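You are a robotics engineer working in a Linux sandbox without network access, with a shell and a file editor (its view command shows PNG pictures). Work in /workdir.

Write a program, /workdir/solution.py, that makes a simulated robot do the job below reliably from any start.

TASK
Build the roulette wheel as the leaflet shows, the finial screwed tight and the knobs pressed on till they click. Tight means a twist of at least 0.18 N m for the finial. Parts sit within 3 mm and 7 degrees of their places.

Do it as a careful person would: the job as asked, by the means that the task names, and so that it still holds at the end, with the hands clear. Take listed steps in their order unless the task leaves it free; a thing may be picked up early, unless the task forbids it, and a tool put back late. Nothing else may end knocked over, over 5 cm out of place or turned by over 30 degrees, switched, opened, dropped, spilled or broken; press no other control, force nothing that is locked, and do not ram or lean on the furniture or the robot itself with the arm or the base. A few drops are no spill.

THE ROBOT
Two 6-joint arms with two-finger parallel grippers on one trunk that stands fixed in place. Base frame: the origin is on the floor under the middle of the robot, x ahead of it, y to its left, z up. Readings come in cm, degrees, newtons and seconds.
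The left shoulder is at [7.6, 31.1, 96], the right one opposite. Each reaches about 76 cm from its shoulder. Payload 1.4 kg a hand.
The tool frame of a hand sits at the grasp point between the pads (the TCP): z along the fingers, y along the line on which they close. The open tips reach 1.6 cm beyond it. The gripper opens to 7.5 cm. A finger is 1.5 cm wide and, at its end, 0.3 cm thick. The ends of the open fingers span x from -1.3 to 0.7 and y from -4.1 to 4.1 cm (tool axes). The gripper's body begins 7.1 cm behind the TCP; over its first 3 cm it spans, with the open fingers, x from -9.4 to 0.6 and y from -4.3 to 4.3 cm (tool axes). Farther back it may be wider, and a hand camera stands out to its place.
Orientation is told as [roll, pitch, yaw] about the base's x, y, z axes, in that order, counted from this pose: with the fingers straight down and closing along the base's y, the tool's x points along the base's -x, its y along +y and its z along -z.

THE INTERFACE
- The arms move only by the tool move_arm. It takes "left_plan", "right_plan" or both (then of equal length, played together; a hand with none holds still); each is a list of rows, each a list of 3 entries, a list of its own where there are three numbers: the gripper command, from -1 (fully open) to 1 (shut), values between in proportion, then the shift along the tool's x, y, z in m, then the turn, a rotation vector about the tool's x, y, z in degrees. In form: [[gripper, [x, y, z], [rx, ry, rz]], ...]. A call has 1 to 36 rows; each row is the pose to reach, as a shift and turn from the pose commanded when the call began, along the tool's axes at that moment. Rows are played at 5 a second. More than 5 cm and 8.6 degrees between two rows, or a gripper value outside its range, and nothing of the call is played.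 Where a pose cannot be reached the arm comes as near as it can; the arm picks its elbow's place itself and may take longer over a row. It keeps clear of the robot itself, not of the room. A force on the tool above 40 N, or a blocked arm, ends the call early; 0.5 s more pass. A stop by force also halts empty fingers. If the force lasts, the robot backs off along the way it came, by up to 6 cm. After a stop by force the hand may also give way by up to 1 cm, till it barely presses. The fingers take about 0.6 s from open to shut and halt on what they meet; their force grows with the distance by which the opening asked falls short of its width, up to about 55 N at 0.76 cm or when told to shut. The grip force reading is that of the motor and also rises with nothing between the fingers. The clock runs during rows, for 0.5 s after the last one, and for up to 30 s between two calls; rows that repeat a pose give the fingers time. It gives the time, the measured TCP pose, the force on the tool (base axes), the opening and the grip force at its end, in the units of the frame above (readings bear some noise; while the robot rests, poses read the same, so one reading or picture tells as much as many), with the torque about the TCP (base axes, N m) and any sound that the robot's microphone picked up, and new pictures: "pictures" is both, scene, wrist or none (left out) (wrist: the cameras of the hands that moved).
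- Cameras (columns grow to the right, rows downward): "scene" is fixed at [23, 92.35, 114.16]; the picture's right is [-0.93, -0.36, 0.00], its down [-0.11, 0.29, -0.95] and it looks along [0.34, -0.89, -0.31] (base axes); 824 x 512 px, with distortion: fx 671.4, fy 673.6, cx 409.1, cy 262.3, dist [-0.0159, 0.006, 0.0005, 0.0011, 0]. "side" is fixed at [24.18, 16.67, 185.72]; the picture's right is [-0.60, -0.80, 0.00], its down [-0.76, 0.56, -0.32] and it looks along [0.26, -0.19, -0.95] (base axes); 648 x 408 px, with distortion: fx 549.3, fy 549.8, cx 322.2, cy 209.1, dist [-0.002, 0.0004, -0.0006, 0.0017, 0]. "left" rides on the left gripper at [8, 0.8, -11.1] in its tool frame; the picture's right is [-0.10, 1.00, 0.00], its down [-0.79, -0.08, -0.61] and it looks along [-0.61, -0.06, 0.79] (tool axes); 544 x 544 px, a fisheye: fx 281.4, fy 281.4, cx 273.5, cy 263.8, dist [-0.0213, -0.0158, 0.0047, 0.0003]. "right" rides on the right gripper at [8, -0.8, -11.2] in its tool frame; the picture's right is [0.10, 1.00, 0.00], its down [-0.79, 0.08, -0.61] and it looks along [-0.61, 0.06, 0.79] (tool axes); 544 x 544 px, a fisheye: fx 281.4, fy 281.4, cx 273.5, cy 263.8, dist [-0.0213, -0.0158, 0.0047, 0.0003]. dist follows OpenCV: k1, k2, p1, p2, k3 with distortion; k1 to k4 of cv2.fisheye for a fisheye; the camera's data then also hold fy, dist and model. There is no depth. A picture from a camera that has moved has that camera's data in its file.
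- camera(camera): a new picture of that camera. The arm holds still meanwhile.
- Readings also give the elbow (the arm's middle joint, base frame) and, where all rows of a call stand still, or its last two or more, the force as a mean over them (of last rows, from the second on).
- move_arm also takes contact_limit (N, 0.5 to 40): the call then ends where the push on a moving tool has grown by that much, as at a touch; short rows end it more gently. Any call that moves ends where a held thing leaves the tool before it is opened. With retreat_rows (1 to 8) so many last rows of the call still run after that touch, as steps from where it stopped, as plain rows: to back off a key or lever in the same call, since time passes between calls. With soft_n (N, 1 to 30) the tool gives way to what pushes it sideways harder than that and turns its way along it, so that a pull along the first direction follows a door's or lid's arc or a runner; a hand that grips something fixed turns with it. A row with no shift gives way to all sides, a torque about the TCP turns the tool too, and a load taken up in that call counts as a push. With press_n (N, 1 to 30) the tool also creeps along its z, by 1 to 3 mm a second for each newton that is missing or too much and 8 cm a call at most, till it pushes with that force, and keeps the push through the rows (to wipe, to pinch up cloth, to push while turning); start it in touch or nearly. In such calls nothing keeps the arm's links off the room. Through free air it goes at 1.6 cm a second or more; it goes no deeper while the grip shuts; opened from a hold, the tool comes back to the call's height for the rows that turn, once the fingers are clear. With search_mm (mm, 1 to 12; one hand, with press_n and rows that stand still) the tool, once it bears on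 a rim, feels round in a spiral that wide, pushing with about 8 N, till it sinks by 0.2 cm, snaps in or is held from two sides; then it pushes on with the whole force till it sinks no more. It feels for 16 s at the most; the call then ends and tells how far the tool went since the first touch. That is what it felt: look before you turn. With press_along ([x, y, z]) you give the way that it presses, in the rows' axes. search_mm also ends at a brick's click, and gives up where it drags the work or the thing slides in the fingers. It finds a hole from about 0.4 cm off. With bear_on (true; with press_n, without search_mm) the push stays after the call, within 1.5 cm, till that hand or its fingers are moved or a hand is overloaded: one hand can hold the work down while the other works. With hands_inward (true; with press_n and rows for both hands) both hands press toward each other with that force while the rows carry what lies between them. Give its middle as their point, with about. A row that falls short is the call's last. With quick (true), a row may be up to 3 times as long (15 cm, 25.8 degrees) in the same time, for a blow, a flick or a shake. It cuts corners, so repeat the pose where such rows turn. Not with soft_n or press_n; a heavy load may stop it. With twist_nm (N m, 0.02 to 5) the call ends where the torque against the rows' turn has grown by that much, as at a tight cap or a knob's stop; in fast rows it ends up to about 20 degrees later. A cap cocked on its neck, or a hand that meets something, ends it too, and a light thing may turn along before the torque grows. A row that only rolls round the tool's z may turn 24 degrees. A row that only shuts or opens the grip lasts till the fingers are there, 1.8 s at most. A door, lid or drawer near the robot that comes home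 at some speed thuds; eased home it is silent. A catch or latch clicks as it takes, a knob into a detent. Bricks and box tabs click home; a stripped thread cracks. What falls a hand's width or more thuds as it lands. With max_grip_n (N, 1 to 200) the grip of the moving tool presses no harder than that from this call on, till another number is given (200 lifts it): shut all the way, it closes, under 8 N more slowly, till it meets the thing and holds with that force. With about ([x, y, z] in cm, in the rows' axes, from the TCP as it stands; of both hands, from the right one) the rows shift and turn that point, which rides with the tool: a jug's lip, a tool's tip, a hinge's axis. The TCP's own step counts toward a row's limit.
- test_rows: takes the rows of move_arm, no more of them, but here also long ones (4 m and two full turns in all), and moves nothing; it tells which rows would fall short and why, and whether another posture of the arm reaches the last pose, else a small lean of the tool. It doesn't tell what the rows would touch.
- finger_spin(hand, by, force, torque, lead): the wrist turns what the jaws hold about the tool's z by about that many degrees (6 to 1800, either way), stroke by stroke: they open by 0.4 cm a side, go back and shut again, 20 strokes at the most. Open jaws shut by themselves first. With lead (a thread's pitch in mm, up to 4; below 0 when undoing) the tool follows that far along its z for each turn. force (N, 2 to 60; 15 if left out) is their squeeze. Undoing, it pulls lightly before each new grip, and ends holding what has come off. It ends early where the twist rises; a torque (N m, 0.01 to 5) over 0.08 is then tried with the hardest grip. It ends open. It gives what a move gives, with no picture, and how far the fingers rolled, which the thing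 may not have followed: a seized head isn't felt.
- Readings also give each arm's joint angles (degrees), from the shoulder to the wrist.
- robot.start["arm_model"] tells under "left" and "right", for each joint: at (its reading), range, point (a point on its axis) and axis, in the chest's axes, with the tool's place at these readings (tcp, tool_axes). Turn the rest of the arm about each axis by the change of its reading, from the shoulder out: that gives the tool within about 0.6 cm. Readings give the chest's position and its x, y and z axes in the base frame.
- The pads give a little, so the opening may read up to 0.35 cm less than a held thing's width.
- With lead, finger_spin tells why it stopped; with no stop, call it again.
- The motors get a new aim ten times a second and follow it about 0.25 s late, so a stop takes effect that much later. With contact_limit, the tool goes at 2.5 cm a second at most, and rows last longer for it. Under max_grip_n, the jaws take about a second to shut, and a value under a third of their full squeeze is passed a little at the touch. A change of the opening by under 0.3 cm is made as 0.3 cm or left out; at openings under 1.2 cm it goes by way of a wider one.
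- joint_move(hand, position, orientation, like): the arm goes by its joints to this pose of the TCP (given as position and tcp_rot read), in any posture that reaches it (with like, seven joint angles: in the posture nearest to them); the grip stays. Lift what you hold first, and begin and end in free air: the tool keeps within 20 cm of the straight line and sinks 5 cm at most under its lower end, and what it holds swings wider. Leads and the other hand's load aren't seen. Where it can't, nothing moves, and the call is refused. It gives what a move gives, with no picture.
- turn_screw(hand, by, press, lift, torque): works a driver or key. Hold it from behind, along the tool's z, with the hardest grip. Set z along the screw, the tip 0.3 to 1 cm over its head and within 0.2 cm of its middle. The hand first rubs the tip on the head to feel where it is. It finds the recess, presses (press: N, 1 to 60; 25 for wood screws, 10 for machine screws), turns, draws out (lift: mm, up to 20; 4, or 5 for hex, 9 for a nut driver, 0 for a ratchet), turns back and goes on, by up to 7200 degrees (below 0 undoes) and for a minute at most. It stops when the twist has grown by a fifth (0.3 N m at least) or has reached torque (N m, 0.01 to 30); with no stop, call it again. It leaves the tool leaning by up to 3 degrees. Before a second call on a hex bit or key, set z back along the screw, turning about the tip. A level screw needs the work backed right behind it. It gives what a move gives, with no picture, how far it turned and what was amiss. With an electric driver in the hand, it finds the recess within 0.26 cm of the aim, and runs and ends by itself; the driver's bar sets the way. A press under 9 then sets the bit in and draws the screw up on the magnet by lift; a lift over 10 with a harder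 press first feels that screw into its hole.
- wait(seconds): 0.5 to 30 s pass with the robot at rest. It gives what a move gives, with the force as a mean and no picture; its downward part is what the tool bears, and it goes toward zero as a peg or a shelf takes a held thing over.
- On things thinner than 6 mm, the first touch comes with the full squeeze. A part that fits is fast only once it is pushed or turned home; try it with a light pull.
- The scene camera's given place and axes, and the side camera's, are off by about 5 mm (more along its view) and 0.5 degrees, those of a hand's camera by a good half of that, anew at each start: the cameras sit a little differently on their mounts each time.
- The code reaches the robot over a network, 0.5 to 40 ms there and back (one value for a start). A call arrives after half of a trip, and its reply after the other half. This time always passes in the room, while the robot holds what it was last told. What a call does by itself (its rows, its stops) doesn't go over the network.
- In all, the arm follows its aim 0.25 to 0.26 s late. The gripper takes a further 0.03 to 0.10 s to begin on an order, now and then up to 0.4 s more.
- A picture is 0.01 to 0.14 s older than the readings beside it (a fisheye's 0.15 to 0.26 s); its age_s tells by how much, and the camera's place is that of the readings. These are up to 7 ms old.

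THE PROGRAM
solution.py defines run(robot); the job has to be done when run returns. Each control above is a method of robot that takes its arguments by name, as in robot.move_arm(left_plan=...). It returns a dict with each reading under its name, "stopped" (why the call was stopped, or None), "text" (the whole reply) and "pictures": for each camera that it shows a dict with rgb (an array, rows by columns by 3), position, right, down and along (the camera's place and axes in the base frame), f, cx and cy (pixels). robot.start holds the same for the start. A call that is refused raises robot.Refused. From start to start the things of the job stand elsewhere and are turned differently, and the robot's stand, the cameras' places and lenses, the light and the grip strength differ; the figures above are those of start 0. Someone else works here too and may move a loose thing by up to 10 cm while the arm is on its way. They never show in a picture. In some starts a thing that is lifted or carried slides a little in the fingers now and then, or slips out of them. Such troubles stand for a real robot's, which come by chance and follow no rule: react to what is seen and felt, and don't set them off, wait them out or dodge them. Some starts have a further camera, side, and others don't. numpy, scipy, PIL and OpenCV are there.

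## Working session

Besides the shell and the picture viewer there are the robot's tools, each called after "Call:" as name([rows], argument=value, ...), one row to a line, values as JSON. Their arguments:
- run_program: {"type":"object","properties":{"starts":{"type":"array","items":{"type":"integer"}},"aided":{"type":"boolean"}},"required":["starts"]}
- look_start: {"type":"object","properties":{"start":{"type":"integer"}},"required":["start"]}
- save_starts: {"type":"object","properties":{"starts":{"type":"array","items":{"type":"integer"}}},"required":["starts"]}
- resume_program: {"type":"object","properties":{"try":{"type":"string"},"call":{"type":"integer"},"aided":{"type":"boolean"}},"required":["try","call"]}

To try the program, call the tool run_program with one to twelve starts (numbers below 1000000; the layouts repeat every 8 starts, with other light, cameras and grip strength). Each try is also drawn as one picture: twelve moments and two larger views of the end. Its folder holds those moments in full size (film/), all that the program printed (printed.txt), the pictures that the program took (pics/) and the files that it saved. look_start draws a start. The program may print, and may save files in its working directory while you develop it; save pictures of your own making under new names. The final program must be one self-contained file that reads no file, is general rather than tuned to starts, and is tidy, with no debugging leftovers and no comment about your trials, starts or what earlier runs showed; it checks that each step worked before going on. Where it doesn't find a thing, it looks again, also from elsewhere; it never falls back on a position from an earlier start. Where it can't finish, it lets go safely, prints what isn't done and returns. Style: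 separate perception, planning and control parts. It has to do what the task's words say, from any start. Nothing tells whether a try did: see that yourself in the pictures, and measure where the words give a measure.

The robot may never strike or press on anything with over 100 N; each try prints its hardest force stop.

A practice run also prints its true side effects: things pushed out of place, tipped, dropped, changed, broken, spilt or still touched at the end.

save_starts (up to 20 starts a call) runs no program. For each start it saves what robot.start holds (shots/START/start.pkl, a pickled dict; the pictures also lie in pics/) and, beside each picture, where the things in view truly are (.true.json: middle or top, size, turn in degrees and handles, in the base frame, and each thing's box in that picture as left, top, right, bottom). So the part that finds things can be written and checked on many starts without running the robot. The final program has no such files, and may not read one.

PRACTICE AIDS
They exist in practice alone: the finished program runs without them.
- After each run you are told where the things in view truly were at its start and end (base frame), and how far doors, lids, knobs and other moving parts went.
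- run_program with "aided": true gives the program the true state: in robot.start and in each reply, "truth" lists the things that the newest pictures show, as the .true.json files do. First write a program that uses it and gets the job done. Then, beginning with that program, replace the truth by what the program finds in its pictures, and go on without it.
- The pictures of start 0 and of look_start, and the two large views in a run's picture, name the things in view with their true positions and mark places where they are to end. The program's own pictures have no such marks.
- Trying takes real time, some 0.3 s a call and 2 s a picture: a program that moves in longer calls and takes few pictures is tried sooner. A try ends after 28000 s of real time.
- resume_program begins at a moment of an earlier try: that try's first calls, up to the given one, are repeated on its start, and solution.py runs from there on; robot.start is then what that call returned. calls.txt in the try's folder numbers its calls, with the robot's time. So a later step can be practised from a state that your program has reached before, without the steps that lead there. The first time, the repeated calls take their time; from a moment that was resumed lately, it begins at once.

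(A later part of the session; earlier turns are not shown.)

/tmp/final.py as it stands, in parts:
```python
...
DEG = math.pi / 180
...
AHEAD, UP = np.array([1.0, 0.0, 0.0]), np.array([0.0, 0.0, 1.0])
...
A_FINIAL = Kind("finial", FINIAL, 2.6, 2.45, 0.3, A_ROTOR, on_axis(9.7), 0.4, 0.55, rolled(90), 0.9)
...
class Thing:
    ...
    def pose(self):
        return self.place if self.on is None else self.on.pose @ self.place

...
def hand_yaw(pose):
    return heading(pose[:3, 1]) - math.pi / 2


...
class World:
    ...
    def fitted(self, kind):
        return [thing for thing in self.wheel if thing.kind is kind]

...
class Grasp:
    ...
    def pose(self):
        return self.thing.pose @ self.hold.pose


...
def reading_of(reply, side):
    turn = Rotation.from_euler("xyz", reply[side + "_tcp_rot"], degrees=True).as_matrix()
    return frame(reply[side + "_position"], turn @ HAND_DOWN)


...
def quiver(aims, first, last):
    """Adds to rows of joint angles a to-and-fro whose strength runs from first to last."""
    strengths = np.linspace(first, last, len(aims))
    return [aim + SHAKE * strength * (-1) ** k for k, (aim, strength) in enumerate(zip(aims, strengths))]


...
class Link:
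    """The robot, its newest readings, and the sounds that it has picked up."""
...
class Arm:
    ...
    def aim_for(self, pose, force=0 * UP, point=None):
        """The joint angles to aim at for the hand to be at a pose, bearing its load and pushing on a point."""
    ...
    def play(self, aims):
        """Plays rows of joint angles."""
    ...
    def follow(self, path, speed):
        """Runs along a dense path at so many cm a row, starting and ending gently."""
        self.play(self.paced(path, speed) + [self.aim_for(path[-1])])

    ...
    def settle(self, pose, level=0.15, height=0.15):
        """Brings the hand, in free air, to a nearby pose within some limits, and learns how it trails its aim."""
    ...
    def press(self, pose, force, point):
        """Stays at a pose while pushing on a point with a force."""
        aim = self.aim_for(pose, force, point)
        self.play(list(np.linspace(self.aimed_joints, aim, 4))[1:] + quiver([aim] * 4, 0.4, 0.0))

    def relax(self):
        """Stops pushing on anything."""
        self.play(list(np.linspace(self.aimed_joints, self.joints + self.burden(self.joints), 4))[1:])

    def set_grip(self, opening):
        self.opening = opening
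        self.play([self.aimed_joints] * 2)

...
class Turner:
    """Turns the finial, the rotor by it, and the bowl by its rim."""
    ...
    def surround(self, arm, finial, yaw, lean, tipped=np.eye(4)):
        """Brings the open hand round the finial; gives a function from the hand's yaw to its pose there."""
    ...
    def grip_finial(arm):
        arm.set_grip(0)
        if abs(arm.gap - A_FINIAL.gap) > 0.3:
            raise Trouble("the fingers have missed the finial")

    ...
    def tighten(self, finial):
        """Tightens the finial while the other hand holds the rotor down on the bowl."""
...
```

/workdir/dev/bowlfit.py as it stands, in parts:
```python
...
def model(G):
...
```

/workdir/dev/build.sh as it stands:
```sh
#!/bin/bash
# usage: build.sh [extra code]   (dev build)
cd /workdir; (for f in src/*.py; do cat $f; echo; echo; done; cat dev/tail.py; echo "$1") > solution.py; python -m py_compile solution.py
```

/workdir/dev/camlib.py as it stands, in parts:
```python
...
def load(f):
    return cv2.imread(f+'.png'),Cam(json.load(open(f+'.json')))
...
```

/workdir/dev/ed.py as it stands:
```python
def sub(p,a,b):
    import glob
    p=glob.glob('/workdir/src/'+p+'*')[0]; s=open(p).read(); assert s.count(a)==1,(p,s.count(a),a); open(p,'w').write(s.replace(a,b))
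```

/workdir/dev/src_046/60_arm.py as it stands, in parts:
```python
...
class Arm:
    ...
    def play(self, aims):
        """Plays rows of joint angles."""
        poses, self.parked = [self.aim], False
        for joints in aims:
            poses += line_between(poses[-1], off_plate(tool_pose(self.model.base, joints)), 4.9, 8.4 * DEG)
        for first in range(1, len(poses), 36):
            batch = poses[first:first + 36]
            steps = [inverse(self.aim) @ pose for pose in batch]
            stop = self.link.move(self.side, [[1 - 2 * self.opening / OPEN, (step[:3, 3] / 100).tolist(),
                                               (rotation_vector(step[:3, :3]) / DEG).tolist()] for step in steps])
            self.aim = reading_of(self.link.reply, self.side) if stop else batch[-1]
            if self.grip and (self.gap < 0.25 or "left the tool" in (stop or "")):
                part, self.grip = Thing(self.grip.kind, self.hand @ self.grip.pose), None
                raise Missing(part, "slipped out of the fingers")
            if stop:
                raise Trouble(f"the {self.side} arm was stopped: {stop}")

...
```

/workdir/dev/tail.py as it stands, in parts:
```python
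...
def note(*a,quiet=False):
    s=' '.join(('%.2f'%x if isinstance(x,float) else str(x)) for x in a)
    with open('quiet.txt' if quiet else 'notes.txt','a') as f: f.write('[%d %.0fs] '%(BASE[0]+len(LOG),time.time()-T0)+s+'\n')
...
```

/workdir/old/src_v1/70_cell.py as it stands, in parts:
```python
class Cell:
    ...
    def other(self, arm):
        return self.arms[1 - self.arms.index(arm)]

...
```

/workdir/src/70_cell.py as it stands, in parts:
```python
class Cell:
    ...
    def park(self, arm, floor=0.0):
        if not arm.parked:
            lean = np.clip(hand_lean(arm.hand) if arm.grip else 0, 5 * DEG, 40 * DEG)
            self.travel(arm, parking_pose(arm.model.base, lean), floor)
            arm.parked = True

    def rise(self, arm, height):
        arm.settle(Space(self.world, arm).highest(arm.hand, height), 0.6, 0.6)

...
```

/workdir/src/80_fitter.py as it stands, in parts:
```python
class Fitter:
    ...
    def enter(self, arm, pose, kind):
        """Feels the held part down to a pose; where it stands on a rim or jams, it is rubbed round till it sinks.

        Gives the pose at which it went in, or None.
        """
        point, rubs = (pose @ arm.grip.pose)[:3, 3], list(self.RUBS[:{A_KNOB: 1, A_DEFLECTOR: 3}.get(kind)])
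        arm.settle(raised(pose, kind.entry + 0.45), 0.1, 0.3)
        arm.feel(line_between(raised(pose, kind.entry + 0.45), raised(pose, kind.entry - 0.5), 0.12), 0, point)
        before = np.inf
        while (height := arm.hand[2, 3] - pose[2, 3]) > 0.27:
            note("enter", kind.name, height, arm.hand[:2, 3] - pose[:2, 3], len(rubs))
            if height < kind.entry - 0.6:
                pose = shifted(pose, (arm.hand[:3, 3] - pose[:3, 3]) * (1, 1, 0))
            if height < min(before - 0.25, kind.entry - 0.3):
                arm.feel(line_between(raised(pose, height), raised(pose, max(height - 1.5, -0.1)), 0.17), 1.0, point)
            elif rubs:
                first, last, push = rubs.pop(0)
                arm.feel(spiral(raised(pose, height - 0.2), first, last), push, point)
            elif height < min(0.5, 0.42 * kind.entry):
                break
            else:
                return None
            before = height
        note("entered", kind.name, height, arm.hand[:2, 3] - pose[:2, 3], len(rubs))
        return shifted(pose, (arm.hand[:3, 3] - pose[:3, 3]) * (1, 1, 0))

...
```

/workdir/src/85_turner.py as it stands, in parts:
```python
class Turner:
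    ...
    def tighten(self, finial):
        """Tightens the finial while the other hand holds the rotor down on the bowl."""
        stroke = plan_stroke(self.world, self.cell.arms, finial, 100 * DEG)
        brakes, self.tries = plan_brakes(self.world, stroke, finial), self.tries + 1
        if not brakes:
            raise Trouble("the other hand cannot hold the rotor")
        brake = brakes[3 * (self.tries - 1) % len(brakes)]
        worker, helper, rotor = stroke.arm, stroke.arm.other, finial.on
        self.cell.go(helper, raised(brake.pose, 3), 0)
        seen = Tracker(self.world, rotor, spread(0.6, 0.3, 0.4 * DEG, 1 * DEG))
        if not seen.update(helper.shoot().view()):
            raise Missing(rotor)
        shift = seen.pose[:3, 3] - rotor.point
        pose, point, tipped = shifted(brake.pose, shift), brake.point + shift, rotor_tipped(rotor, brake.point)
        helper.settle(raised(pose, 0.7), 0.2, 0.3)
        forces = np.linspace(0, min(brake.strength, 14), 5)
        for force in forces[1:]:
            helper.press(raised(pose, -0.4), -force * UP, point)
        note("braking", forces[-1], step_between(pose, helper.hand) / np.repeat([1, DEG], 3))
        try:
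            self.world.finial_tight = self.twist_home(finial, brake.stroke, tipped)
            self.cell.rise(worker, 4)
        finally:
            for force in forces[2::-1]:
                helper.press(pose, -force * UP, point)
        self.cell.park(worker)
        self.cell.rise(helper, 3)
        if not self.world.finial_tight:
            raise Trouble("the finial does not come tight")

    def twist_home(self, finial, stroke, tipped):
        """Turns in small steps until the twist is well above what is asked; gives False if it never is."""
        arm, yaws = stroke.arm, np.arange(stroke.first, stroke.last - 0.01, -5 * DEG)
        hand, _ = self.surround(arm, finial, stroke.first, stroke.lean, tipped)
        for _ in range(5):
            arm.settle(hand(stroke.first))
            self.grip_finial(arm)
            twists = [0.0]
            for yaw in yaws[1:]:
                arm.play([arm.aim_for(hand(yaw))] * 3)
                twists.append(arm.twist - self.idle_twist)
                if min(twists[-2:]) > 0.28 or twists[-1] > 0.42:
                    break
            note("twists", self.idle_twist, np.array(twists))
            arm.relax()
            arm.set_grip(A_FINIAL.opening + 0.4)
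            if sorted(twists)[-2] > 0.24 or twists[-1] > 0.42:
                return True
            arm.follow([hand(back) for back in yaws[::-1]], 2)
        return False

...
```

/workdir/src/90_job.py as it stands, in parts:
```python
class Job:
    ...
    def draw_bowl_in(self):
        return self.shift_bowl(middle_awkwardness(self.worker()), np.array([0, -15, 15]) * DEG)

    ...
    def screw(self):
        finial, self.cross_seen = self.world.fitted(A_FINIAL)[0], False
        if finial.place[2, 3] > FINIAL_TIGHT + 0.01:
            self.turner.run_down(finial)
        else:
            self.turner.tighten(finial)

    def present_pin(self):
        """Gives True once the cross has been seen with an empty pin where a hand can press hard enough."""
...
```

```bash
cd /workdir; cut -c1-330 runs/052_start155/notes.txt
```

```text
[498 588s] see rotor 0.87 0.66 [-0.42 -0.14 -0.35  0.08  0.   -0.  ]
[503 596s] braking 8.92 [-0.17  0.35 -1.02  0.99  0.33  0.25]
[506 602s] see finial 0.89 1.00 [-0.13 -0.19 -0.09 -0.01  0.01 -0.  ]
[508 607s] see finial 0.87 1.00 [ 0.05 -0.06  0.04  0.04 -0.27  0.04]
[511 615s] see finial 0.85 1.00 [ 0.05  0.08  0.01  0.1  -0.07  0.01]
[513 618s] gripped twist 0.000 yaw -0.1 aim 0.0 [-0.8  0.3 -0.3] helper [ 36.58 -22.35  78.2 ] [0.  0.2 8.6]
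[514 620s] STOPPED move_arm stopped in row 4 (right hand): the torque grew by the amount asked; the commanded pose is now the measured one
[514 620s] TEXT time: 1133.7 | left_position: [36.18, -22.31, 78.52] | left_tcp_rot: [-29.6, 3.6, 29.7] | left_force: [-1.0, 0.0, -0.1] | left_ft_torque: [-0.09, 0.04, 0.0] | left_finger_gap: 0.0 | left_grasp_force: 40.7 | left_joint angles: [54.2, 62.3, 0.0, 62.7, 25.8, 83.9, 86.5] | left_e
[514 620s] limit 0.08 the right arm was stopped: stopped in row 4 (right hand): the torque grew by the amount asked; the commanded pose is now the measured one
[514 620s] ended twist -0.010 yaw -3.3 aim -3.3 [ 0.6 -0.1  1. ] helper [ 36.7  -22.78  78.63] [-1.   0.  -0.1]
[515 621s] still twist -0.030 yaw -3.3 aim -3.3 [-0.6  0.3  0.5] helper [ 36.68 -22.74  78.62] [0.  0.5 0.7]
[516 625s] quivered twist -0.030 yaw -3.3 aim -3.3 [-1.2 -0.7  0.3] helper [ 36.68 -22.72  78.61] [-0.1  0.6 -0.1]
[521 632s] gripped twist -0.020 yaw 0.2 aim 0.0 [-0.1  0.5  0.3] helper [ 36.7  -22.74  78.65] [0.3 0.4 0.2]
[522 651s] TEXT time: 1159.2 | left_position: [36.15, -22.23, 78.47] | left_tcp_rot: [-29.3, 3.5, 29.8] | left_force: [0.1, 1.5, -0.3] | left_ft_torque: [-0.1, -0.03, 0.02] | left_finger_gap: 0.0 | left_grasp_force: 41.0 | left_joint angles: [54.2, 62.3, 0.0, 62.7, 26.1, 84.1, 86.4] | left_e
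[522 651s] limit 0.12 no stop
[522 651s] ended twist 0.080 yaw -49.1 aim -50.1 [-0.3 -0.7  1.8] helper [ 36.68 -22.7   78.58] [ 0.1  1.5 -0.3]
[523 652s] still twist 0.050 yaw -49.2 aim -50.1 [-0.6 -0.9  0.3] helper [ 36.68 -22.7   78.58] [ 0.2  0.7 -0.1]
[524 656s] quivered twist 0.070 yaw -49.7 aim -50.1 [-0.6 -0.5  0.6] helper [ 36.68 -22.7   78.58] [-0.9  0.   0.2]
[529 665s] gripped twist -0.040 yaw -0.2 aim 0.0 [0.  0.1 0.9] helper [ 36.71 -22.73  78.64] [0.1 1.1 0.5]
[530 680s] TEXT time: 1184.3 | left_position: [36.18, -22.23, 78.48] | left_tcp_rot: [-29.3, 3.4, 29.8] | left_force: [-0.7, 0.1, 0.2] | left_ft_torque: [-0.1, 0.0, -0.02] | left_finger_gap: 0.0 | left_grasp_force: 40.8 | left_joint angles: [54.2, 62.3, 0.0, 62.7, 26.1, 84.1, 86.4] | left_el
[530 680s] limit 0.16 no stop
[530 680s] ended twist 0.090 yaw -49.0 aim -50.0 [-1.3 -0.6  0.4] helper [ 36.71 -22.7   78.6 ] [-0.7  0.1  0.2]
[531 682s] still twist 0.080 yaw -49.0 aim -50.0 [-1.2  0.3 -0.1] helper [ 36.7 -22.7  78.6] [-0.7  0.2 -0.8]
[532 685s] quivered twist -0.010 yaw -49.6 aim -50.0 [-0.8 -0.5  0.3] helper [ 36.7  -22.69  78.59] [ 0.  -0.3  0.3]
[537 695s] gripped twist -0.010 yaw 0.0 aim 0.1 [0.8 0.5 0.7] helper [ 36.73 -22.73  78.64] [0.3 0.5 0.7]
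[538 716s] TEXT time: 1211.4 | left_position: [36.18, -22.22, 78.47] | left_tcp_rot: [-29.3, 3.3, 29.8] | left_force: [0.0, 0.1, 0.2] | left_ft_torque: [-0.1, 0.0, 0.04] | left_finger_gap: 0.0 | left_grasp_force: 40.6 | left_joint angles: [54.2, 62.3, 0.0, 62.7, 26.1, 84.2, 86.4] | left_elbo
[538 716s] limit 0.19 no stop
[538 716s] ended twist 0.050 yaw -48.8 aim -50.0 [-0.8 -0.4  0.6] helper [ 36.71 -22.69  78.59] [0.  0.1 0.2]
[539 718s] still twist 0.020 yaw -48.9 aim -50.0 [0.1 0.3 1.3] helper [ 36.71 -22.69  78.59] [-0.2 -0.4  0.2]
[540 722s] quivered twist 0.030 yaw -49.6 aim -50.0 [ 1.2  0.  -0.7] helper [ 36.73 -22.66  78.58] [ 0.1 -0.3 -0.1]
[545 731s] gripped twist 0.000 yaw -0.1 aim 0.1 [-2.4 -0.1  0. ] helper [ 36.74 -22.7   78.64] [-0.6  1.1 -0.1]
[546 746s] TEXT time: 1236.1 | left_position: [36.19, -22.21, 78.48] | left_tcp_rot: [-29.3, 3.3, 29.8] | left_force: [-0.5, 0.2, 0.3] | left_ft_torque: [-0.08, 0.0, 0.01] | left_finger_gap: 0.0 | left_grasp_force: 40.6 | left_joint angles: [54.2, 62.3, 0.0, 62.7, 26.1, 84.2, 86.4] | left_el
[546 746s] limit 0.22 no stop
[546 746s] ended twist 0.080 yaw -48.7 aim -50.0 [-1.8  0.2  0.3] helper [ 36.72 -22.68  78.6 ] [-0.5  0.2  0.3]
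[547 747s] still twist 0.060 yaw -48.8 aim -50.0 [-0.4 -0.1  0.3] helper [ 36.72 -22.67  78.59] [ 0.3 -0.6 -0.3]
[548 752s] quivered twist 0.020 yaw -49.5 aim -50.0 [-3.  -0.5  0.3] helper [ 36.73 -22.66  78.59] [-0.2  0.3  0.8]
[553 762s] gripped twist 0.000 yaw 0.2 aim 0.1 [-1.9  0.6  0.1] helper [ 36.76 -22.7   78.63] [-0.4  0.2  0.3]
[554 778s] TEXT time: 1260.4 | left_position: [36.22, -22.21, 78.47] | left_tcp_rot: [-29.3, 3.3, 29.8] | left_force: [0.1, 0.9, -0.4] | left_ft_torque: [-0.09, 0.0, 0.02] | left_finger_gap: 0.0 | left_grasp_force: 40.5 | left_joint angles: [54.2, 62.3, 0.0, 62.7, 26.1, 84.2, 86.3] | left_el
[554 778s] limit 0.25 no stop
[554 778s] ended twist 0.100 yaw -49.1 aim -50.0 [-4.4 -1.5  0.1] helper [ 36.75 -22.68  78.59] [ 0.1  0.9 -0.4]
[555 780s] still twist 0.090 yaw -49.1 aim -50.0 [-1.6 -1.4  0.1] helper [ 36.74 -22.67  78.58] [-0.4  0.9  0.1]
[556 784s] quivered twist 0.040 yaw -49.6 aim -50.0 [-2.  -0.1 -0.7] helper [ 36.73 -22.68  78.58] [ 0.1  0.6 -0.1]
[561 795s] gripped twist 0.020 yaw 0.0 aim 0.1 [-0.9 -0.7 -0.3] helper [ 36.76 -22.71  78.65] [-0.1 -0.5  1.2]
[562 809s] TEXT time: 1283.1 | left_position: [36.21, -22.21, 78.5] | left_tcp_rot: [-29.3, 3.3, 29.8] | left_force: [-0.7, 0.8, 1.0] | left_ft_torque: [-0.09, 0.0, 0.01] | left_finger_gap: 0.0 | left_grasp_force: 41.3 | left_joint angles: [54.2, 62.2, 0.0, 62.7, 26.1, 84.2, 86.3] | left_elb
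[562 809s] limit 0.30 no stop
[562 809s] ended twist 0.080 yaw -49.0 aim -50.0 [-2.8 -0.9  0.9] helper [ 36.74 -22.68  78.62] [-0.7  0.8  1. ]
[563 811s] still twist 0.040 yaw -49.1 aim -50.0 [-1.5 -0.5  0. ] helper [ 36.74 -22.68  78.61] [-1.2 -0.1  0.6]
[564 816s] quivered twist -0.010 yaw -49.5 aim -50.0 [-1.  -0.4  0.4] helper [ 36.76 -22.67  78.59] [-0.4  0.4  0.5]
```

```bash
cd /workdir; cat > dev/extra2.py <<'EOF'
RESUME=['051_start155/ck_494.pkl']
EXTRA={}
def move(self,side,rows):
    self.reply=self.robot.move_arm(**{side+"_plan":rows},**EXTRA)
    return self.reply["stopped"]
Link.move=move
def twist_home(self,finial,stroke,tipped):
    arm=stroke.arm; helper=arm.other; pushing=helper.aimed_joints
    hand,_=self.surround(arm,finial,stroke.first,stroke.lean,tipped)
    yaws=np.linspace(stroke.first,stroke.last,36)
    def state(tag): note(tag,'twist %.3f'%arm.twist,'yaw %.1f'%((hand_yaw(arm.hand)-stroke.first)/DEG),'aim %.1f'%((hand_yaw(arm.model.hand(arm.aimed_joints))-stroke.first)/DEG),np.array(arm.link.reply[arm.side+'_force']),'helper',helper.hand[:3,3],np.array(arm.link.reply[helper.side+'_force']))
    def still(tag):
        t=[]
        for k in range(6): arm.play([arm.aimed_joints]); t.append(arm.twist)
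        state(tag+' mean %.3f'%np.mean(t))
    for limit in (0.2,0.24,0.28,0.33,0.4):
        arm.settle(hand(stroke.first)); self.grip_finial(arm); state('gripped')
        EXTRA['twist_nm']=limit; stopped=False
        try: arm.play([arm.aim_for(hand(y)) for y in yaws[1:]])
        except Trouble as t: note('limit',limit,'STOP'); stopped=True
        else: note('limit',limit,'no stop')
        EXTRA.clear(); state('ended')
        if not stopped:
            still('still'); a=arm.aimed_joints
            arm.play(quiver([a]*10,0.3,0.0)+[a]*3); still('quivered')
        arm.relax(); arm.set_grip(A_FINIAL.opening+0.4)
        if stopped:
            helper.aim=reading_of(arm.link.reply,helper.side); helper.play(list(np.linspace(helper.aimed_joints,pushing,12))+quiver([pushing]*4,0.4,0))
        arm.follow([hand(b) for b in np.linspace(hand_yaw(arm.hand),stroke.first,12)],2)
    raise SystemExit
Turner.twist_home=twist_home
def main(job):
    try: job.turner.tighten(job.world.fitted(A_FINIAL)[0])
    except SystemExit: pass
EOF
dev/build.sh "$(cat dev/extra2.py)"
```

```text
(no output)
```

Call:
resume_program(try="051_start155", call=494)

```text
start 155: the program ran to its end; ended at 1217 s after 57 calls; force stops 0; side effects: rw rotor is still touched; picture: runs/053_start155/film.png
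truly, at the start (base frame, cm): roulette bowl middle [33.0, -30.8, 76.8], turned -89.0 degrees; ball bearing middle [22.3, -5.6, 74.5], turned -118.0 degrees; roulette rotor middle [42.9, -61.1, 79.0], turned -94.0 degrees; turret middle [29.3, -6.4, 75.7], turned -73.0 degrees; handle cross middle [42.5, -4.9, 74.7], turned -10.0 degrees; ball deflector middle [20.3, -52.5, 76.0], turned -84.0 degrees; ball deflector middle [20.8, -57.1, 76.0], turned -84.0 degrees; ball deflector middle [21.2, -61.7, 76.0], turned -84.0 degrees; ball deflector middle [21.7, -66.3, 76.0], turned -84.0 degrees; ball deflector middle [25.3, -52.0, 76.0], turned -84.0 degrees; ball deflector middle [25.7, -56.6, 76.0], turned -84.0 degrees; ball deflector middle [26.2, -61.2, 76.0], turned -84.0 degrees; ball deflector middle [26.6, -65.8, 76.0], turned -84.0 degrees; finial middle [21.7, 2.2, 75.7], turned -79.0 degrees; handle knob middle [33.5, -3.7, 74.9], turned -86.0 degrees; handle knob middle [40.5, 9.4, 74.9], turned -102.0 degrees
truly, at the end (base frame, cm): roulette bowl middle [33.2, -29.9, 76.8], turned -130.0 degrees; roulette rotor middle [33.3, -29.8, 81.1], turned 110.0 degrees; turret middle [33.3, -29.7, 82.2], turned 45.0 degrees; handle cross middle [33.3, -29.6, 84.5], turned 115.0 degrees; ball deflector middle [34.1, -41.0, 78.0], turned -85.0 degrees; ball deflector middle [32.2, -18.8, 78.0], turned -85.0 degrees; ball deflector middle [22.1, -30.9, 78.0], turned 5.0 degrees; ball deflector middle [41.7, -37.1, 78.0], turned -130.0 degrees; ball deflector middle [24.6, -22.8, 78.0], turned 50.0 degrees; ball deflector middle [40.3, -21.4, 78.0], turned -40.0 degrees; ball deflector middle [26.0, -38.4, 78.0], turned -40.0 degrees; ball deflector middle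 [44.3, -29.0, 78.0], turned 5.0 degrees; finial middle [33.4, -29.5, 86.7], turned 34.0 degrees; handle knob middle [33.5, -3.7, 74.9], turned -86.0 degrees; handle knob middle [40.5, 9.4, 74.9], turned -102.0 degrees; handle knob middle [26.7, 1.2, 74.9], turned -95.0 degrees
```

```bash
cd /workdir; cut -c1-330 runs/053_start155/notes.txt | grep -v STOPPED
```

```text
[498 10s] see rotor 0.87 0.66 [-0.45 -0.11 -0.39  0.17  0.11  0.  ]
[504 21s] braking 8.92 [-0.25  0.44 -1.    1.14  0.51 -0.06]
[507 27s] see finial 0.89 1.00 [-0.14 -0.24 -0.08 -0.2   0.02  0.01]
[509 31s] see finial 0.87 1.00 [ 0.06  0.1   0.05  0.09 -0.46  0.04]
[511 35s] see finial 0.84 1.00 [ 0.09 -0.04 -0.07  0.03  0.05 -0.01]
[514 43s] gripped twist 0.010 yaw 0.3 aim -0.0 [ 1.  -0.1  0.3] helper [ 36.48 -22.21  78.23] [-2.   3.   8.7]
[515 52s] limit 0.20 STOP
[515 52s] ended twist 0.010 yaw -20.1 aim -20.1 [-0.8 -0.3  0.7] helper [ 36.94 -22.64  78.62] [ 0.1  0.3 -0.2]
[522 66s] gripped twist -0.080 yaw -0.2 aim 0.1 [1.7 0.8 0.2] helper [ 36.7  -22.22  78.18] [ 1.  -1.4  8.3]
[523 69s] limit 0.24 STOP
[523 69s] ended twist 0.010 yaw -2.8 aim -2.8 [-0.2 -0.6  0.4] helper [ 37.02 -22.66  78.62] [ 0.7 -0.3  0.3]
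[529 81s] gripped twist 0.010 yaw -0.0 aim 0.1 [-2.  -0.4 -0.4] helper [ 36.73 -22.14  78.16] [-1.8  1.3  7.2]
[530 85s] limit 0.28 STOP
[530 85s] ended twist -0.040 yaw -5.0 aim -5.0 [-1.3 -0.4  1.5] helper [ 37.17 -22.64  78.67] [ 0.5 -0.5  0. ]
[536 95s] gripped twist 0.040 yaw -0.2 aim 0.1 [-1.3  0.6  0.5] helper [ 36.8  -22.16  78.14] [-0.6  0.7  7.1]
[537 100s] limit 0.33 STOP
[537 100s] ended twist -0.040 yaw -12.1 aim -12.1 [0.2 0.5 0.2] helper [ 37.56 -22.51  78.58] [1.1 0.1 0.3]
[543 110s] gripped twist 0.020 yaw -0.3 aim 0.2 [-2.6 -0.1  0.3] helper [ 37.01 -22.    78.08] [ 0.6 -0.6  7.8]
[544 116s] limit 0.40 STOP
[544 116s] ended twist 0.040 yaw -10.5 aim -10.5 [-0.5  0.   0. ] helper [ 37.66 -22.38  78.52] [0.7 0.2 0.1]
```

```bash
cd /workdir; ls runs/051_start155 | grep -v ck_; ls runs/051_start155/film | head -30; python - <<'EOF'
import sys; sys.path.insert(0,'dev')
import pickle
f=open('runs/053_start155/log.pkl','rb'); pickle.load(f); k=494
while True:
    try: n,kw,rep=pickle.load(f)
    except Exception: break
    k+=1
    if k in (515,544): print(rep['text'][:1500])
EOF
```

```text
calls.txt
film
film.png
log.pkl
notes.txt
pics
printed.txt
quiet.txt
solution.py
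00_0s.png
01_35s.png
02_101s.png
03_148s.png
04_215s.png
05_341s.png
06_474s.png
07_729s.png
08_858s.png
09_1005s.png
10_1239s.png
11_1423s.png
time: 1140.9
left_position: [36.41, -22.17, 78.49]
left_tcp_rot: [-29.5, 2.7, 30.0]
left_force: [0.1, 0.3, -0.2]
left_ft_torque: [-0.11, 0.01, 0.03]
left_finger_gap: 0.0
left_grasp_force: 40.6
left_joint angles: [54.2, 62.1, 0.0, 62.9, 25.8, 84.8, 86.2]
left_elbow: [20.79, 9.51, 108.3]
right_position: [33.42, -29.33, 86.9]
right_tcp_rot: [-7.2, -9.3, -39.6]
right_force: [-0.8, -0.3, 0.7]
right_ft_torque: [0.19, -0.11, 0.01]
right_finger_gap: 2.43
right_grasp_force: 53.2
right_joint angles: [2.3, 10.8, 0.0, 118.0, 49.2, 101.6, 42.2]
right_elbow: [12.9, -29.7, 121.89]
right joints allow a turn about the tool's z of: [60.0, -70.0]
chest position: [-0.01, 0.01, 95.99]
chest axes: [[1.0, 0.0, 0.0], [0.0, 1.0, 0.0], [0.0, 0.0, 1.0]]
stopped in row 17 (right hand): the torque grew by the amount asked; the commanded pose is now the measured one
time: 1203.8
left_position: [37.14, -21.92, 78.37]
left_tcp_rot: [-29.7, 1.4, 30.9]
left_force: [0.7, 0.2, 0.1]
left_ft_torque: [-0.07, 0.02, 0.03]
left_finger_gap: 0.0
left_grasp_force: 41.1
left_joint angles: [53.9, 62.3, 0.0, 62.6, 25.6, 86.2, 86.1]
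left_elbow: [21.01, 9.51, 108.29]
right_position: [33.54, -29.37, 86.99]
right_tcp_rot: [-6.8, -8.5, -30.1]
right_force: [-0.5, 0.0, 0.0]
right_ft_torque: [0.23, -0.22, 0.04]
right_finger_gap: 2.47
right_grasp_force: 52.8
right_joint angles: [2.6, 10.6, 0.0, 117.9, 48.0, 100.3, 32.9]
right_elbow: [12.89, -29.71, 121.9]
right joints allow a turn about the tool's z of: [80.0, -60.0]
chest position: [-0.01, 0.01, 95.99]
chest axes: [[1.0, 0.0, 0.0], [0.0, 1.0, 0.0], [0.0, 0.0, 1.0]]
stopped in row 11 (right hand): the torque grew by the amount asked; the commanded pose is now the measured one
```

```bash
cd /workdir; cat > dev/e_.py <<'EOF'
exec(open('/workdir/dev/ed.py').read())
sub('80','''        before = np.inf
        while (height := arm.hand[2, 3] - pose[2, 3]) > 0.27:''','''        before = np.inf
        while (height := arm.hand[2, 3] - pose[2, 3]) > min(0.27, 0.45 * kind.entry):''')
sub('85','''            self.cell.rise(worker, 4)
        finally:
            for force in forces[2::-1]:
                helper.press(pose, -force * UP, point)
        self.cell.park(worker)
        self.cell.rise(helper, 3)
''','''            self.cell.rise(worker, 4)
            self.cell.park(worker)
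        finally:
            for force in forces[2::-1]:
                helper.press(pose, -force * UP, point)
        self.cell.rise(helper, 3)
''')
EOF
python dev/e_.py
cat > dev/extra2.py <<'EOF'
RESUME=['051_start155/ck_494.pkl']
real_twist=Turner.twist_home
def twist_home(self,finial,stroke,tipped):
    ok=real_twist(self,finial,stroke,tipped); arm=stroke.arm; helper=arm.other
    self.cell.rise(arm,6); self.cell.park(arm)
    def state(tag): note(tag,'helper',helper.hand[:3,3],np.array(arm.link.reply[helper.side+'_force']),arm.link.reply['text'].split('\n')[-1][:300])
    state('parked')
    rep=arm.link.reply=arm.link.robot.move_arm(right_plan=[[0,[0,0,-0.045*k],[0,0,0]] for k in range(1,14)])
    state('after'); note(rep['stopped'])
    arm.link.reply=arm.link.robot.move_arm(right_plan=[[0,[0,0,0],[0,0,0]]]*5); state('later')
    raise SystemExit
Turner.twist_home=twist_home
def main(job):
    try: job.turner.tighten(job.world.fitted(A_FINIAL)[0])
    except SystemExit: pass
EOF
dev/build.sh "$(cat dev/extra2.py)"
```

```text
(no output)
```

Call:
resume_program(try="051_start155", call=494)

```text
start 155: the program ran to its end; ended at 1157 s after 38 calls; force stops 0; side effects: none; picture: runs/054_start155/film.png
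truly, at the start (base frame, cm): roulette bowl middle [33.0, -30.8, 76.8], turned -89.0 degrees; ball bearing middle [22.3, -5.6, 74.5], turned -118.0 degrees; roulette rotor middle [42.9, -61.1, 79.0], turned -94.0 degrees; turret middle [29.3, -6.4, 75.7], turned -73.0 degrees; handle cross middle [42.5, -4.9, 74.7], turned -10.0 degrees; ball deflector middle [20.3, -52.5, 76.0], turned -84.0 degrees; ball deflector middle [20.8, -57.1, 76.0], turned -84.0 degrees; ball deflector middle [21.2, -61.7, 76.0], turned -84.0 degrees; ball deflector middle [21.7, -66.3, 76.0], turned -84.0 degrees; ball deflector middle [25.3, -52.0, 76.0], turned -84.0 degrees; ball deflector middle [25.7, -56.6, 76.0], turned -84.0 degrees; ball deflector middle [26.2, -61.2, 76.0], turned -84.0 degrees; ball deflector middle [26.6, -65.8, 76.0], turned -84.0 degrees; finial middle [21.7, 2.2, 75.7], turned -79.0 degrees; handle knob middle [33.5, -3.7, 74.9], turned -86.0 degrees; handle knob middle [40.5, 9.4, 74.9], turned -102.0 degrees
truly, at the end (base frame, cm): roulette bowl middle [33.2, -29.9, 76.8], turned -130.0 degrees; roulette rotor middle [33.2, -30.0, 81.0], turned 102.0 degrees; turret middle [33.2, -30.0, 82.1], turned 39.0 degrees; handle cross middle [33.2, -29.9, 84.5], turned 110.0 degrees; ball deflector middle [34.1, -41.0, 78.0], turned -85.0 degrees; ball deflector middle [32.2, -18.8, 78.0], turned -85.0 degrees; ball deflector middle [22.1, -30.9, 78.0], turned 5.0 degrees; ball deflector middle [41.7, -37.1, 78.0], turned -130.0 degrees; ball deflector middle [24.6, -22.8, 78.0], turned 50.0 degrees; ball deflector middle [40.4, -21.4, 78.0], turned -40.0 degrees; ball deflector middle [26.0, -38.4, 78.0], turned -40.0 degrees; ball deflector middle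 [44.3, -29.0, 78.0], turned 5.0 degrees; finial middle [33.2, -30.0, 86.7], turned 27.0 degrees; handle knob middle [33.5, -3.7, 74.9], turned -86.0 degrees; handle knob middle [40.5, 9.4, 74.9], turned -102.0 degrees; handle knob middle [26.7, 1.2, 74.9], turned -95.0 degrees
```

```bash
cd /workdir; cut -c1-400 runs/054_start155/notes.txt
```

```text
[498 9s] see rotor 0.88 0.64 [-0.52 -0.2  -0.28  0.06 -0.04  0.  ]
[503 18s] braking 8.92 [-0.25  0.41 -1.12  0.98  0.77  0.03]
[506 25s] see finial 0.92 1.00 [-0.13 -0.25 -0.12  0.08 -0.22  0.02]
[508 29s] see finial 0.86 1.00 [ 0.07  0.04  0.02 -0.18 -0.19  0.02]
[511 36s] see finial 0.90 1.00 [ 0.05  0.    0.    0.03 -0.08  0.01]
[523 57s] twists 0.04 [0.   0.06 0.07 0.12 0.12 0.18 0.22 0.18 0.24 0.24 0.29]
[527 65s] parked helper [ 37.14 -22.17  78.14] [0.1 1.5 7.9] chest axes: [[1.0, 0.0, 0.0001], [0.0, 1.0, -0.0001], [-0.0001, 0.0001, 1.0]]
[528 66s] SHORT right hand out of reach, approached as far as the arm can: row 2 (row 2: joint 4 at its end (1 is at the shoulder); short by 3.9 cm and 0.0 degrees)
[528 66s] after helper [ 37.14 -22.17  78.14] [-0.4  1.8  7.6] chest axes: [[1.0, 0.0, 0.0001], [0.0, 1.0, -0.0001], [-0.0001, 0.0001, 1.0]]
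[528 66s] None
[529 67s] later helper [ 37.13 -22.16  78.15] [-0.9  1.   8.2] chest axes: [[1.0, 0.0, 0.0001], [0.0, 1.0, -0.0001], [-0.0001, 0.0001, 1.0]]
```

```bash
cd /workdir; cat runs/0[345]*/notes.txt | grep STOPPED | sed -E 's/^\[[^]]*\] //; s/[0-9]+(\.[0-9]+)?/N/g; s/left|right/X/g' | sort | uniq -c | sort -rn | cut -c1-260 | head
```

```text
      6 STOPPED move_arm stopped in row N (X hand): the torque grew by the amount asked; the commanded pose is now the measured one
      3 STOPPED move_arm stopped in row N (X hand): the held thing X the tool; the commanded pose is now the measured one
      2 STOPPED move_arm stopped in row N (X hand): the arm was blocked (hand on something outside); the commanded pose is now the measured one
      1 STOPPED move_arm stopped in row N (X hand): the force on the tool passed its limit at N N (the readings are from after the stop); the commanded pose is now the measured one
```

```bash
cd /workdir; cat > dev/e_.py <<'EOF'
exec(open('/workdir/dev/ed.py').read())
sub('60','''            self.aim = reading_of(self.link.reply, self.side) if stop else batch[-1]
''','''            self.aim = reading_of(self.link.reply, self.side) if stop else batch[-1]
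            if self.link.reply["stopped"]:
                self.other.aim = reading_of(self.link.reply, self.other.side)
''')
sub('85','''        for _ in range(5):
            arm.settle(hand(stroke.first))
            self.grip_finial(arm)
            twists = [0.0]
            for yaw in yaws[1:]:
                arm.play([arm.aim_for(hand(yaw))] * 3)
                twists.append(arm.twist - self.idle_twist)
                if min(twists[-2:]) > 0.28 or twists[-1] > 0.42:
                    break
            note("twists", self.idle_twist, np.array(twists))
            arm.relax()
            arm.set_grip(A_FINIAL.opening + 0.4)
            if sorted(twists)[-2] > 0.24 or twists[-1] > 0.42:
                return True
''','''        for earlier_strokes in range(5):
            arm.settle(hand(stroke.first))
            self.grip_finial(arm)
            twists = [0.0]
            for yaw in yaws[1:]:
                arm.play([arm.aim_for(hand(yaw))] * 3)
                twists.append(arm.twist - self.idle_twist)
                if ample := np.mean(twists[-3:]) > 0.29 or twists[-1] > 0.42:
                    break
            note("twists", self.idle_twist, np.array(twists))
            arm.relax()
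            arm.set_grip(A_FINIAL.opening + 0.4)
            if ample or (earlier_strokes and np.median(twists[-7:]) > 0.21):
                return True
''')
sub('90','''        else:
            self.turner.tighten(finial)
''','''        elif self.turner.tries < 2 or not self.draw_bowl_in():
            self.turner.tighten(finial)
''')
EOF
python dev/e_.py; cat dev/t27.py; cat dev/sk.py dev/t16.py dev/t25.py dev/t11.py dev/extra1.py
```

```text
# dry run: each part is moved by 9.5 cm in 8 directions just before its turn; can it still be fetched?
exec(open('sv.py').read())
import copy
class FA: pass
note=lambda *a,**k:0
def shift(W,A,awk,turns):
    s=plan_shift(W,A,awk,turns)
    if s: W.bowl.place=s.goal
    return s
def step(W,A,k):
    """one carry; gives a text or None"""
    for _ in range(4):
        p=plan_carry(W,A,k,.5)
        if k is A_DEFLECTOR and p.cost>FAIR_COST and shift(W,A,slots_awkwardness(A[1],W.open_seats(k)),np.arange(-60,61,15)*DEG): continue
        break
    if p.cost==np.inf: p=plan_carry(W,A,k,-0.05)
    if p.cost==np.inf: return None
    W.things.remove(p.take.thing); W.things.append(Thing(k,p.put.thing.place,p.put.thing.on))
    return '%s%s%.0f'%(p.take.arm.side[0],'' if p.put.thing.on else '*',hand_lean(p.take.pose)/DEG)
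def clone(W):
    V=copy.copy(W); m={t:copy.copy(t) for t in W.things}
    for t in m.values(): t.on=m.get(t.on)
    V.things=list(m.values()); V.bowl=m[W.bowl]; V.table=copy.copy(W.table); return V
def finish(W,A,k):
    out=[]
    while k in W.still_to_fit() and len(out)<12:
        out.append(step(W,A,k))
        if out[-1] is None: return 'FAIL%d'%len(out)
    return '+'.join(out) if len(out)<3 else 'ok' if len(out)<12 else 'LOOP'
only=os.environ.get('ONLY','rotor tray cross turret finial bearing').split()
for r in sys.argv[1:]:
    M,shots,B=load_sv(r); W=World(); W.bowl=Thing(A_BOWL,B); W.height=B[2,3]; W.things=[W.bowl]; W.take_stock(shots)
    A=[FA(),FA()]
    for a,m,o,s in zip(A,M,A[::-1],SIDES): a.model=m; a.other=o; a.side=s; a.grip=None
    print('==',r,B[:2,3],flush=True)
    for k in LEAFLET_ORDER[:-1]:
        while k is not A_DEFLECTOR and not middle_is_handy(W,A) and shift(W,A,middle_awkwardness(A[0]),np.array([0,-15,15])*DEG): pass
        mk=A_TRAY if k is A_DEFLECTOR else k; out=[]
        for ang in range(0,360,45) if mk.name in only else []:
            for d in (9.5,7,5):
                V=clone(W); t=V.loose(mk)[0]; V.table.bare=V.table.bare|V.table.under(mk.shape,t.pose,3); t.place=shifted(t.place,d*direction(ang*DEG))
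                pts=carry(t.pose,mk.shape.corners)
                if V.table.carries(pts).all() and min(o.kind.shape.distance(localise(o.pose,pts)).min() for o in V.things if o.root is not t)>0.7 and min(length(t.point-(7.6,y,96)) for y in (31.1,-31.1))<78:
                    out.append('(%.0f,%.0f)%s'%(*t.point[:2],finish(V,A,k))); break
        if out: print(' ',mk.name,' '.join(out),flush=True)
        finish(W,A,k)
exec(open('lib.py').read())
def load_seek(name):
    r,n=name.split('_')[-2:]; run=([x for x in name.split('_')[:-2]] or ['045'])[0]
    class U(pickle.Unpickler):
        def persistent_load(s,k): return globals()[k]
    W,V,p,k=U(open(f'/workdir/runs/{run}_start{r}/seek_{n}.pkl','rb')).load()
    for v in V:
        if isinstance(v.cloth,np.ndarray): v.cloth=Cloth(v.cloth,W.height)
    T=W.table; T.inland=cv2.distanceTransform(T.top.astype(np.uint8),cv2.DIST_L2,3)*T.PACE; T.points=T.place(np.dstack(np.meshgrid(*map(np.arange,T.SIZE))))
    return W,V,p,k
exec(open('sk.py').read())
rows=[]
for name in sys.argv[1:]:
    W,V,p,k=load_seek(name); g=Ground(W,p); g.spots(V)
    ims=[(255*(sample(v.rgb,v.project(g.points))[:,:,::-1]/255.)**.7).astype(np.uint8) for v in V[:4]]
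    ims+=[0*ims[0]]*(4-len(ims))+[cv2.cvtColor((g.odd*255).astype(np.uint8),cv2.COLOR_GRAY2BGR)]
    rows.append(cv2.resize(np.hstack(ims),None,fx=2.2,fy=2.2,interpolation=cv2.INTER_CUBIC))
cv2.imwrite('../m1.png',np.vstack(rows))
exec(open('sk.py').read())
rows=[]
for a in sys.argv[1:]:
    name,*xyz=a.split(','); W,V,p,k=load_seek(name); P=np.array(xyz,float) if xyz else p
    ims=[crop(v,P,5,250) for v in V[:4]]; print(name,[round(length(v.eye-P)) for v in V]); rows.append(np.hstack(ims+[0*ims[0]]*(4-len(ims))))
cv2.imwrite('../m1.png',np.vstack(rows))
exec(open('lib.py').read())
class FA: pass
rng=np.random.default_rng(1)
for r in ['038_start104','038_start105','038_start106']:
    M,shots,B=load_survey(r); W=World(); W.bowl=Thing(A_BOWL,B); W.height=B[2,3]; W.things=[W.bowl]; n=note; note=lambda *a,**k:0; W.take_stock(shots)
    A=[FA(),FA()]
    for a,m,o,s in zip(A,M,A[::-1],SIDES): a.model=m; a.other=o; a.side=s; a.grip=None
    tray=[t for t in W.things if t.kind is A_TRAY][0]
    for k,f,where in ((A_DEFLECTOR,0,0),(A_DEFLECTOR,0,1),(A_DEFLECTOR,1,0),(A_DEFLECTOR,3,1),(A_KNOB,0,1),(A_TURRET,0,1),(A_FINIAL,0,1)):
        d=unit(tray.point-W.bowl.point)
        p=W.bowl.point+(d*19 if where==0 else d*4+1.1*UP)
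        th=Thing(k,k.resting(p,rot_z(rng.uniform(0,6.3))@k.falls[f])); W.things.append(th); out=[]
        for leg in range(3):
            t=time.time(); c=plan_righting(W,A,th)
            if not c.take: out.append('NONE %.0fs'%(time.time()-t)); break
            out.append('%s l%.0f>%.0f c%.1f %s %.0fs'%(c.take.arm.side[0],hand_lean(c.take.pose)/DEG,hand_lean(c.put.pose)/DEG,c.cost,c.put.thing.point[:2].round(),time.time()-t))
            if not c.put.thing.fallen: break
            W.things.remove(th); th=c.put.thing; W.things.append(th)
        W.things.remove(th); print(r[-3:],k.name,f,where,out,flush=True)
MORE=14
PLANS={2:{'deflector':[0.5,None,0.1,None,0.7,None,0.85]},
 4:{'deflector':[0.35,None,0.7,None,0.93,None,0.55]},
 0:{'deflector':[0.8,None,0.25,None,0.6]},
 1:{'bearing':[0.5,0.9],'turret':[0.4],'knob':[0.4]},
 3:{'bearing':[0.8],'turret':[0.85],'finial':[0.4],'knob':[0.85]},
 5:{'rotor':[0.3],'cross':[0.35],'finial':[0.85],'knob':[0.3,None,0.7]}}
drops(PLANS.get(int(os.getcwd().split('start')[-1])%8,{}) if 'runs/' in os.getcwd() else {})
```

```bash
cd /workdir; grep -E "slipped out|SLID" runs/0[345]*/notes.txt | sed -E 's/ <.*//' | cut -c6-150 | head -40; grep -E "askew|does not|missed" runs/04[4-9]*/notes.txt runs/05*/notes.txt | sed -E 's/ <.*//' | cut -c6-150 | head -40
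```

```text
043_start115/notes.txt:[81 148s] TROUBLE the deflector slipped out of the fingers play:1954
044_start127/notes.txt:[694 1968s] SLID 0.84 0.44 [-0.2  -0.01  0.21  0.12 -3.79 -0.02]
044_start129/notes.txt:[446 1483s] SLID 0.90 0.84 [ 0.33  0.14  1.68 -2.76 -0.46  0.67]
044_start129/notes.txt:[723 2048s] SLID 0.85 0.40 [ 0.13  0.01 -0.31 -0.13  1.16  0.01]
044_start129/notes.txt:[731 2071s] SLID 0.94 0.43 [-0.3  -0.02  0.28 -0.05 -4.76  0.  ]
045_start133/notes.txt:[448 548s] SLID 0.86 0.70 [ 0.11 -0.01  0.47  0.04  0.08  0.19]
045_start137/notes.txt:[438 578s] SLID 0.93 0.83 [ 0.16  0.   -0.16 -0.03  3.34 -0.16]
046_start143/notes.txt:[636 943s] SLID 0.93 0.49 [ 0.3  -0.03 -0.51  0.1   1.34 -0.02]
046_start143/notes.txt:[649 985s] SLID 0.87 0.44 [-0.26  0.01  0.63  0.18  5.08 -0.04]
046_start145/notes.txt:[436 620s] SLID 0.89 0.71 [0.3  0.01 0.52 0.45 1.92 0.12]
046_start147/notes.txt:[320 422s] TROUBLE the turret slipped out of the fingers play:2205
046_start147/notes.txt:[376 498s] SLID 0.97 0.64 [ 0.15  0.01 -0.18 -0.12  0.4  -0.12]
049_start140/notes.txt:[344 16s] SLID 0.64 0.96 [ 0.06  0.11 -0.25 -0.16  2.22  0.59]
051_start148/notes.txt:[393 720s] SLID 0.87 0.81 [ 0.23 -0.01  0.01 -0.52  0.78 -0.09]
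051_start149/notes.txt:[279 523s] SLID 0.92 0.89 [ 0.21  0.01 -0.01 -0.71 -1.12  0.05]
051_start150/notes.txt:[381 678s] TROUBLE the turret slipped out of the fingers play:2224
051_start150/notes.txt:[487 823s] SLID 0.84 0.71 [0.19 0.03 0.41 0.48 1.29 0.49]
051_start153/notes.txt:[754 1379s] SLID 0.98 0.73 [ 0.52 -0.01  0.32  0.21  0.47  0.08]
044_start121/notes.txt:[122 999s] TROUBLE the deflector does not go into its seat seat:2332
045_start137/notes.txt:[125 171s] TROUBLE the deflector does not seem to sit in its seat confirm:2575
045_start137/notes.txt:[195 284s] TROUBLE the deflector does not go into its seat seat:2506
046_start143/notes.txt:[662 1017s] TROUBLE a knob does not click on click_on:2616
046_start144/notes.txt:[180 255s] TROUBLE the deflector does not seem to sit in its seat confirm:2636
046_start145/notes.txt:[151 259s] TROUBLE the deflector does not go into its seat seat:2567
046_start147/notes.txt:[779 1184s] TROUBLE the finial does not come tight tighten:2731
046_start147/notes.txt:[987 1543s] TROUBLE the finial does not come tight tighten:2731
048_start140/notes.txt:[357 43s] TROUBLE the rotor sits askew in the fingers look:2473
048_start140/notes.txt:[362 50s] TROUBLE the rotor sits askew in the fingers look:2473
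051_start148/notes.txt:[403 736s] TROUBLE the finial does not seem to sit in its seat confirm:2655
```

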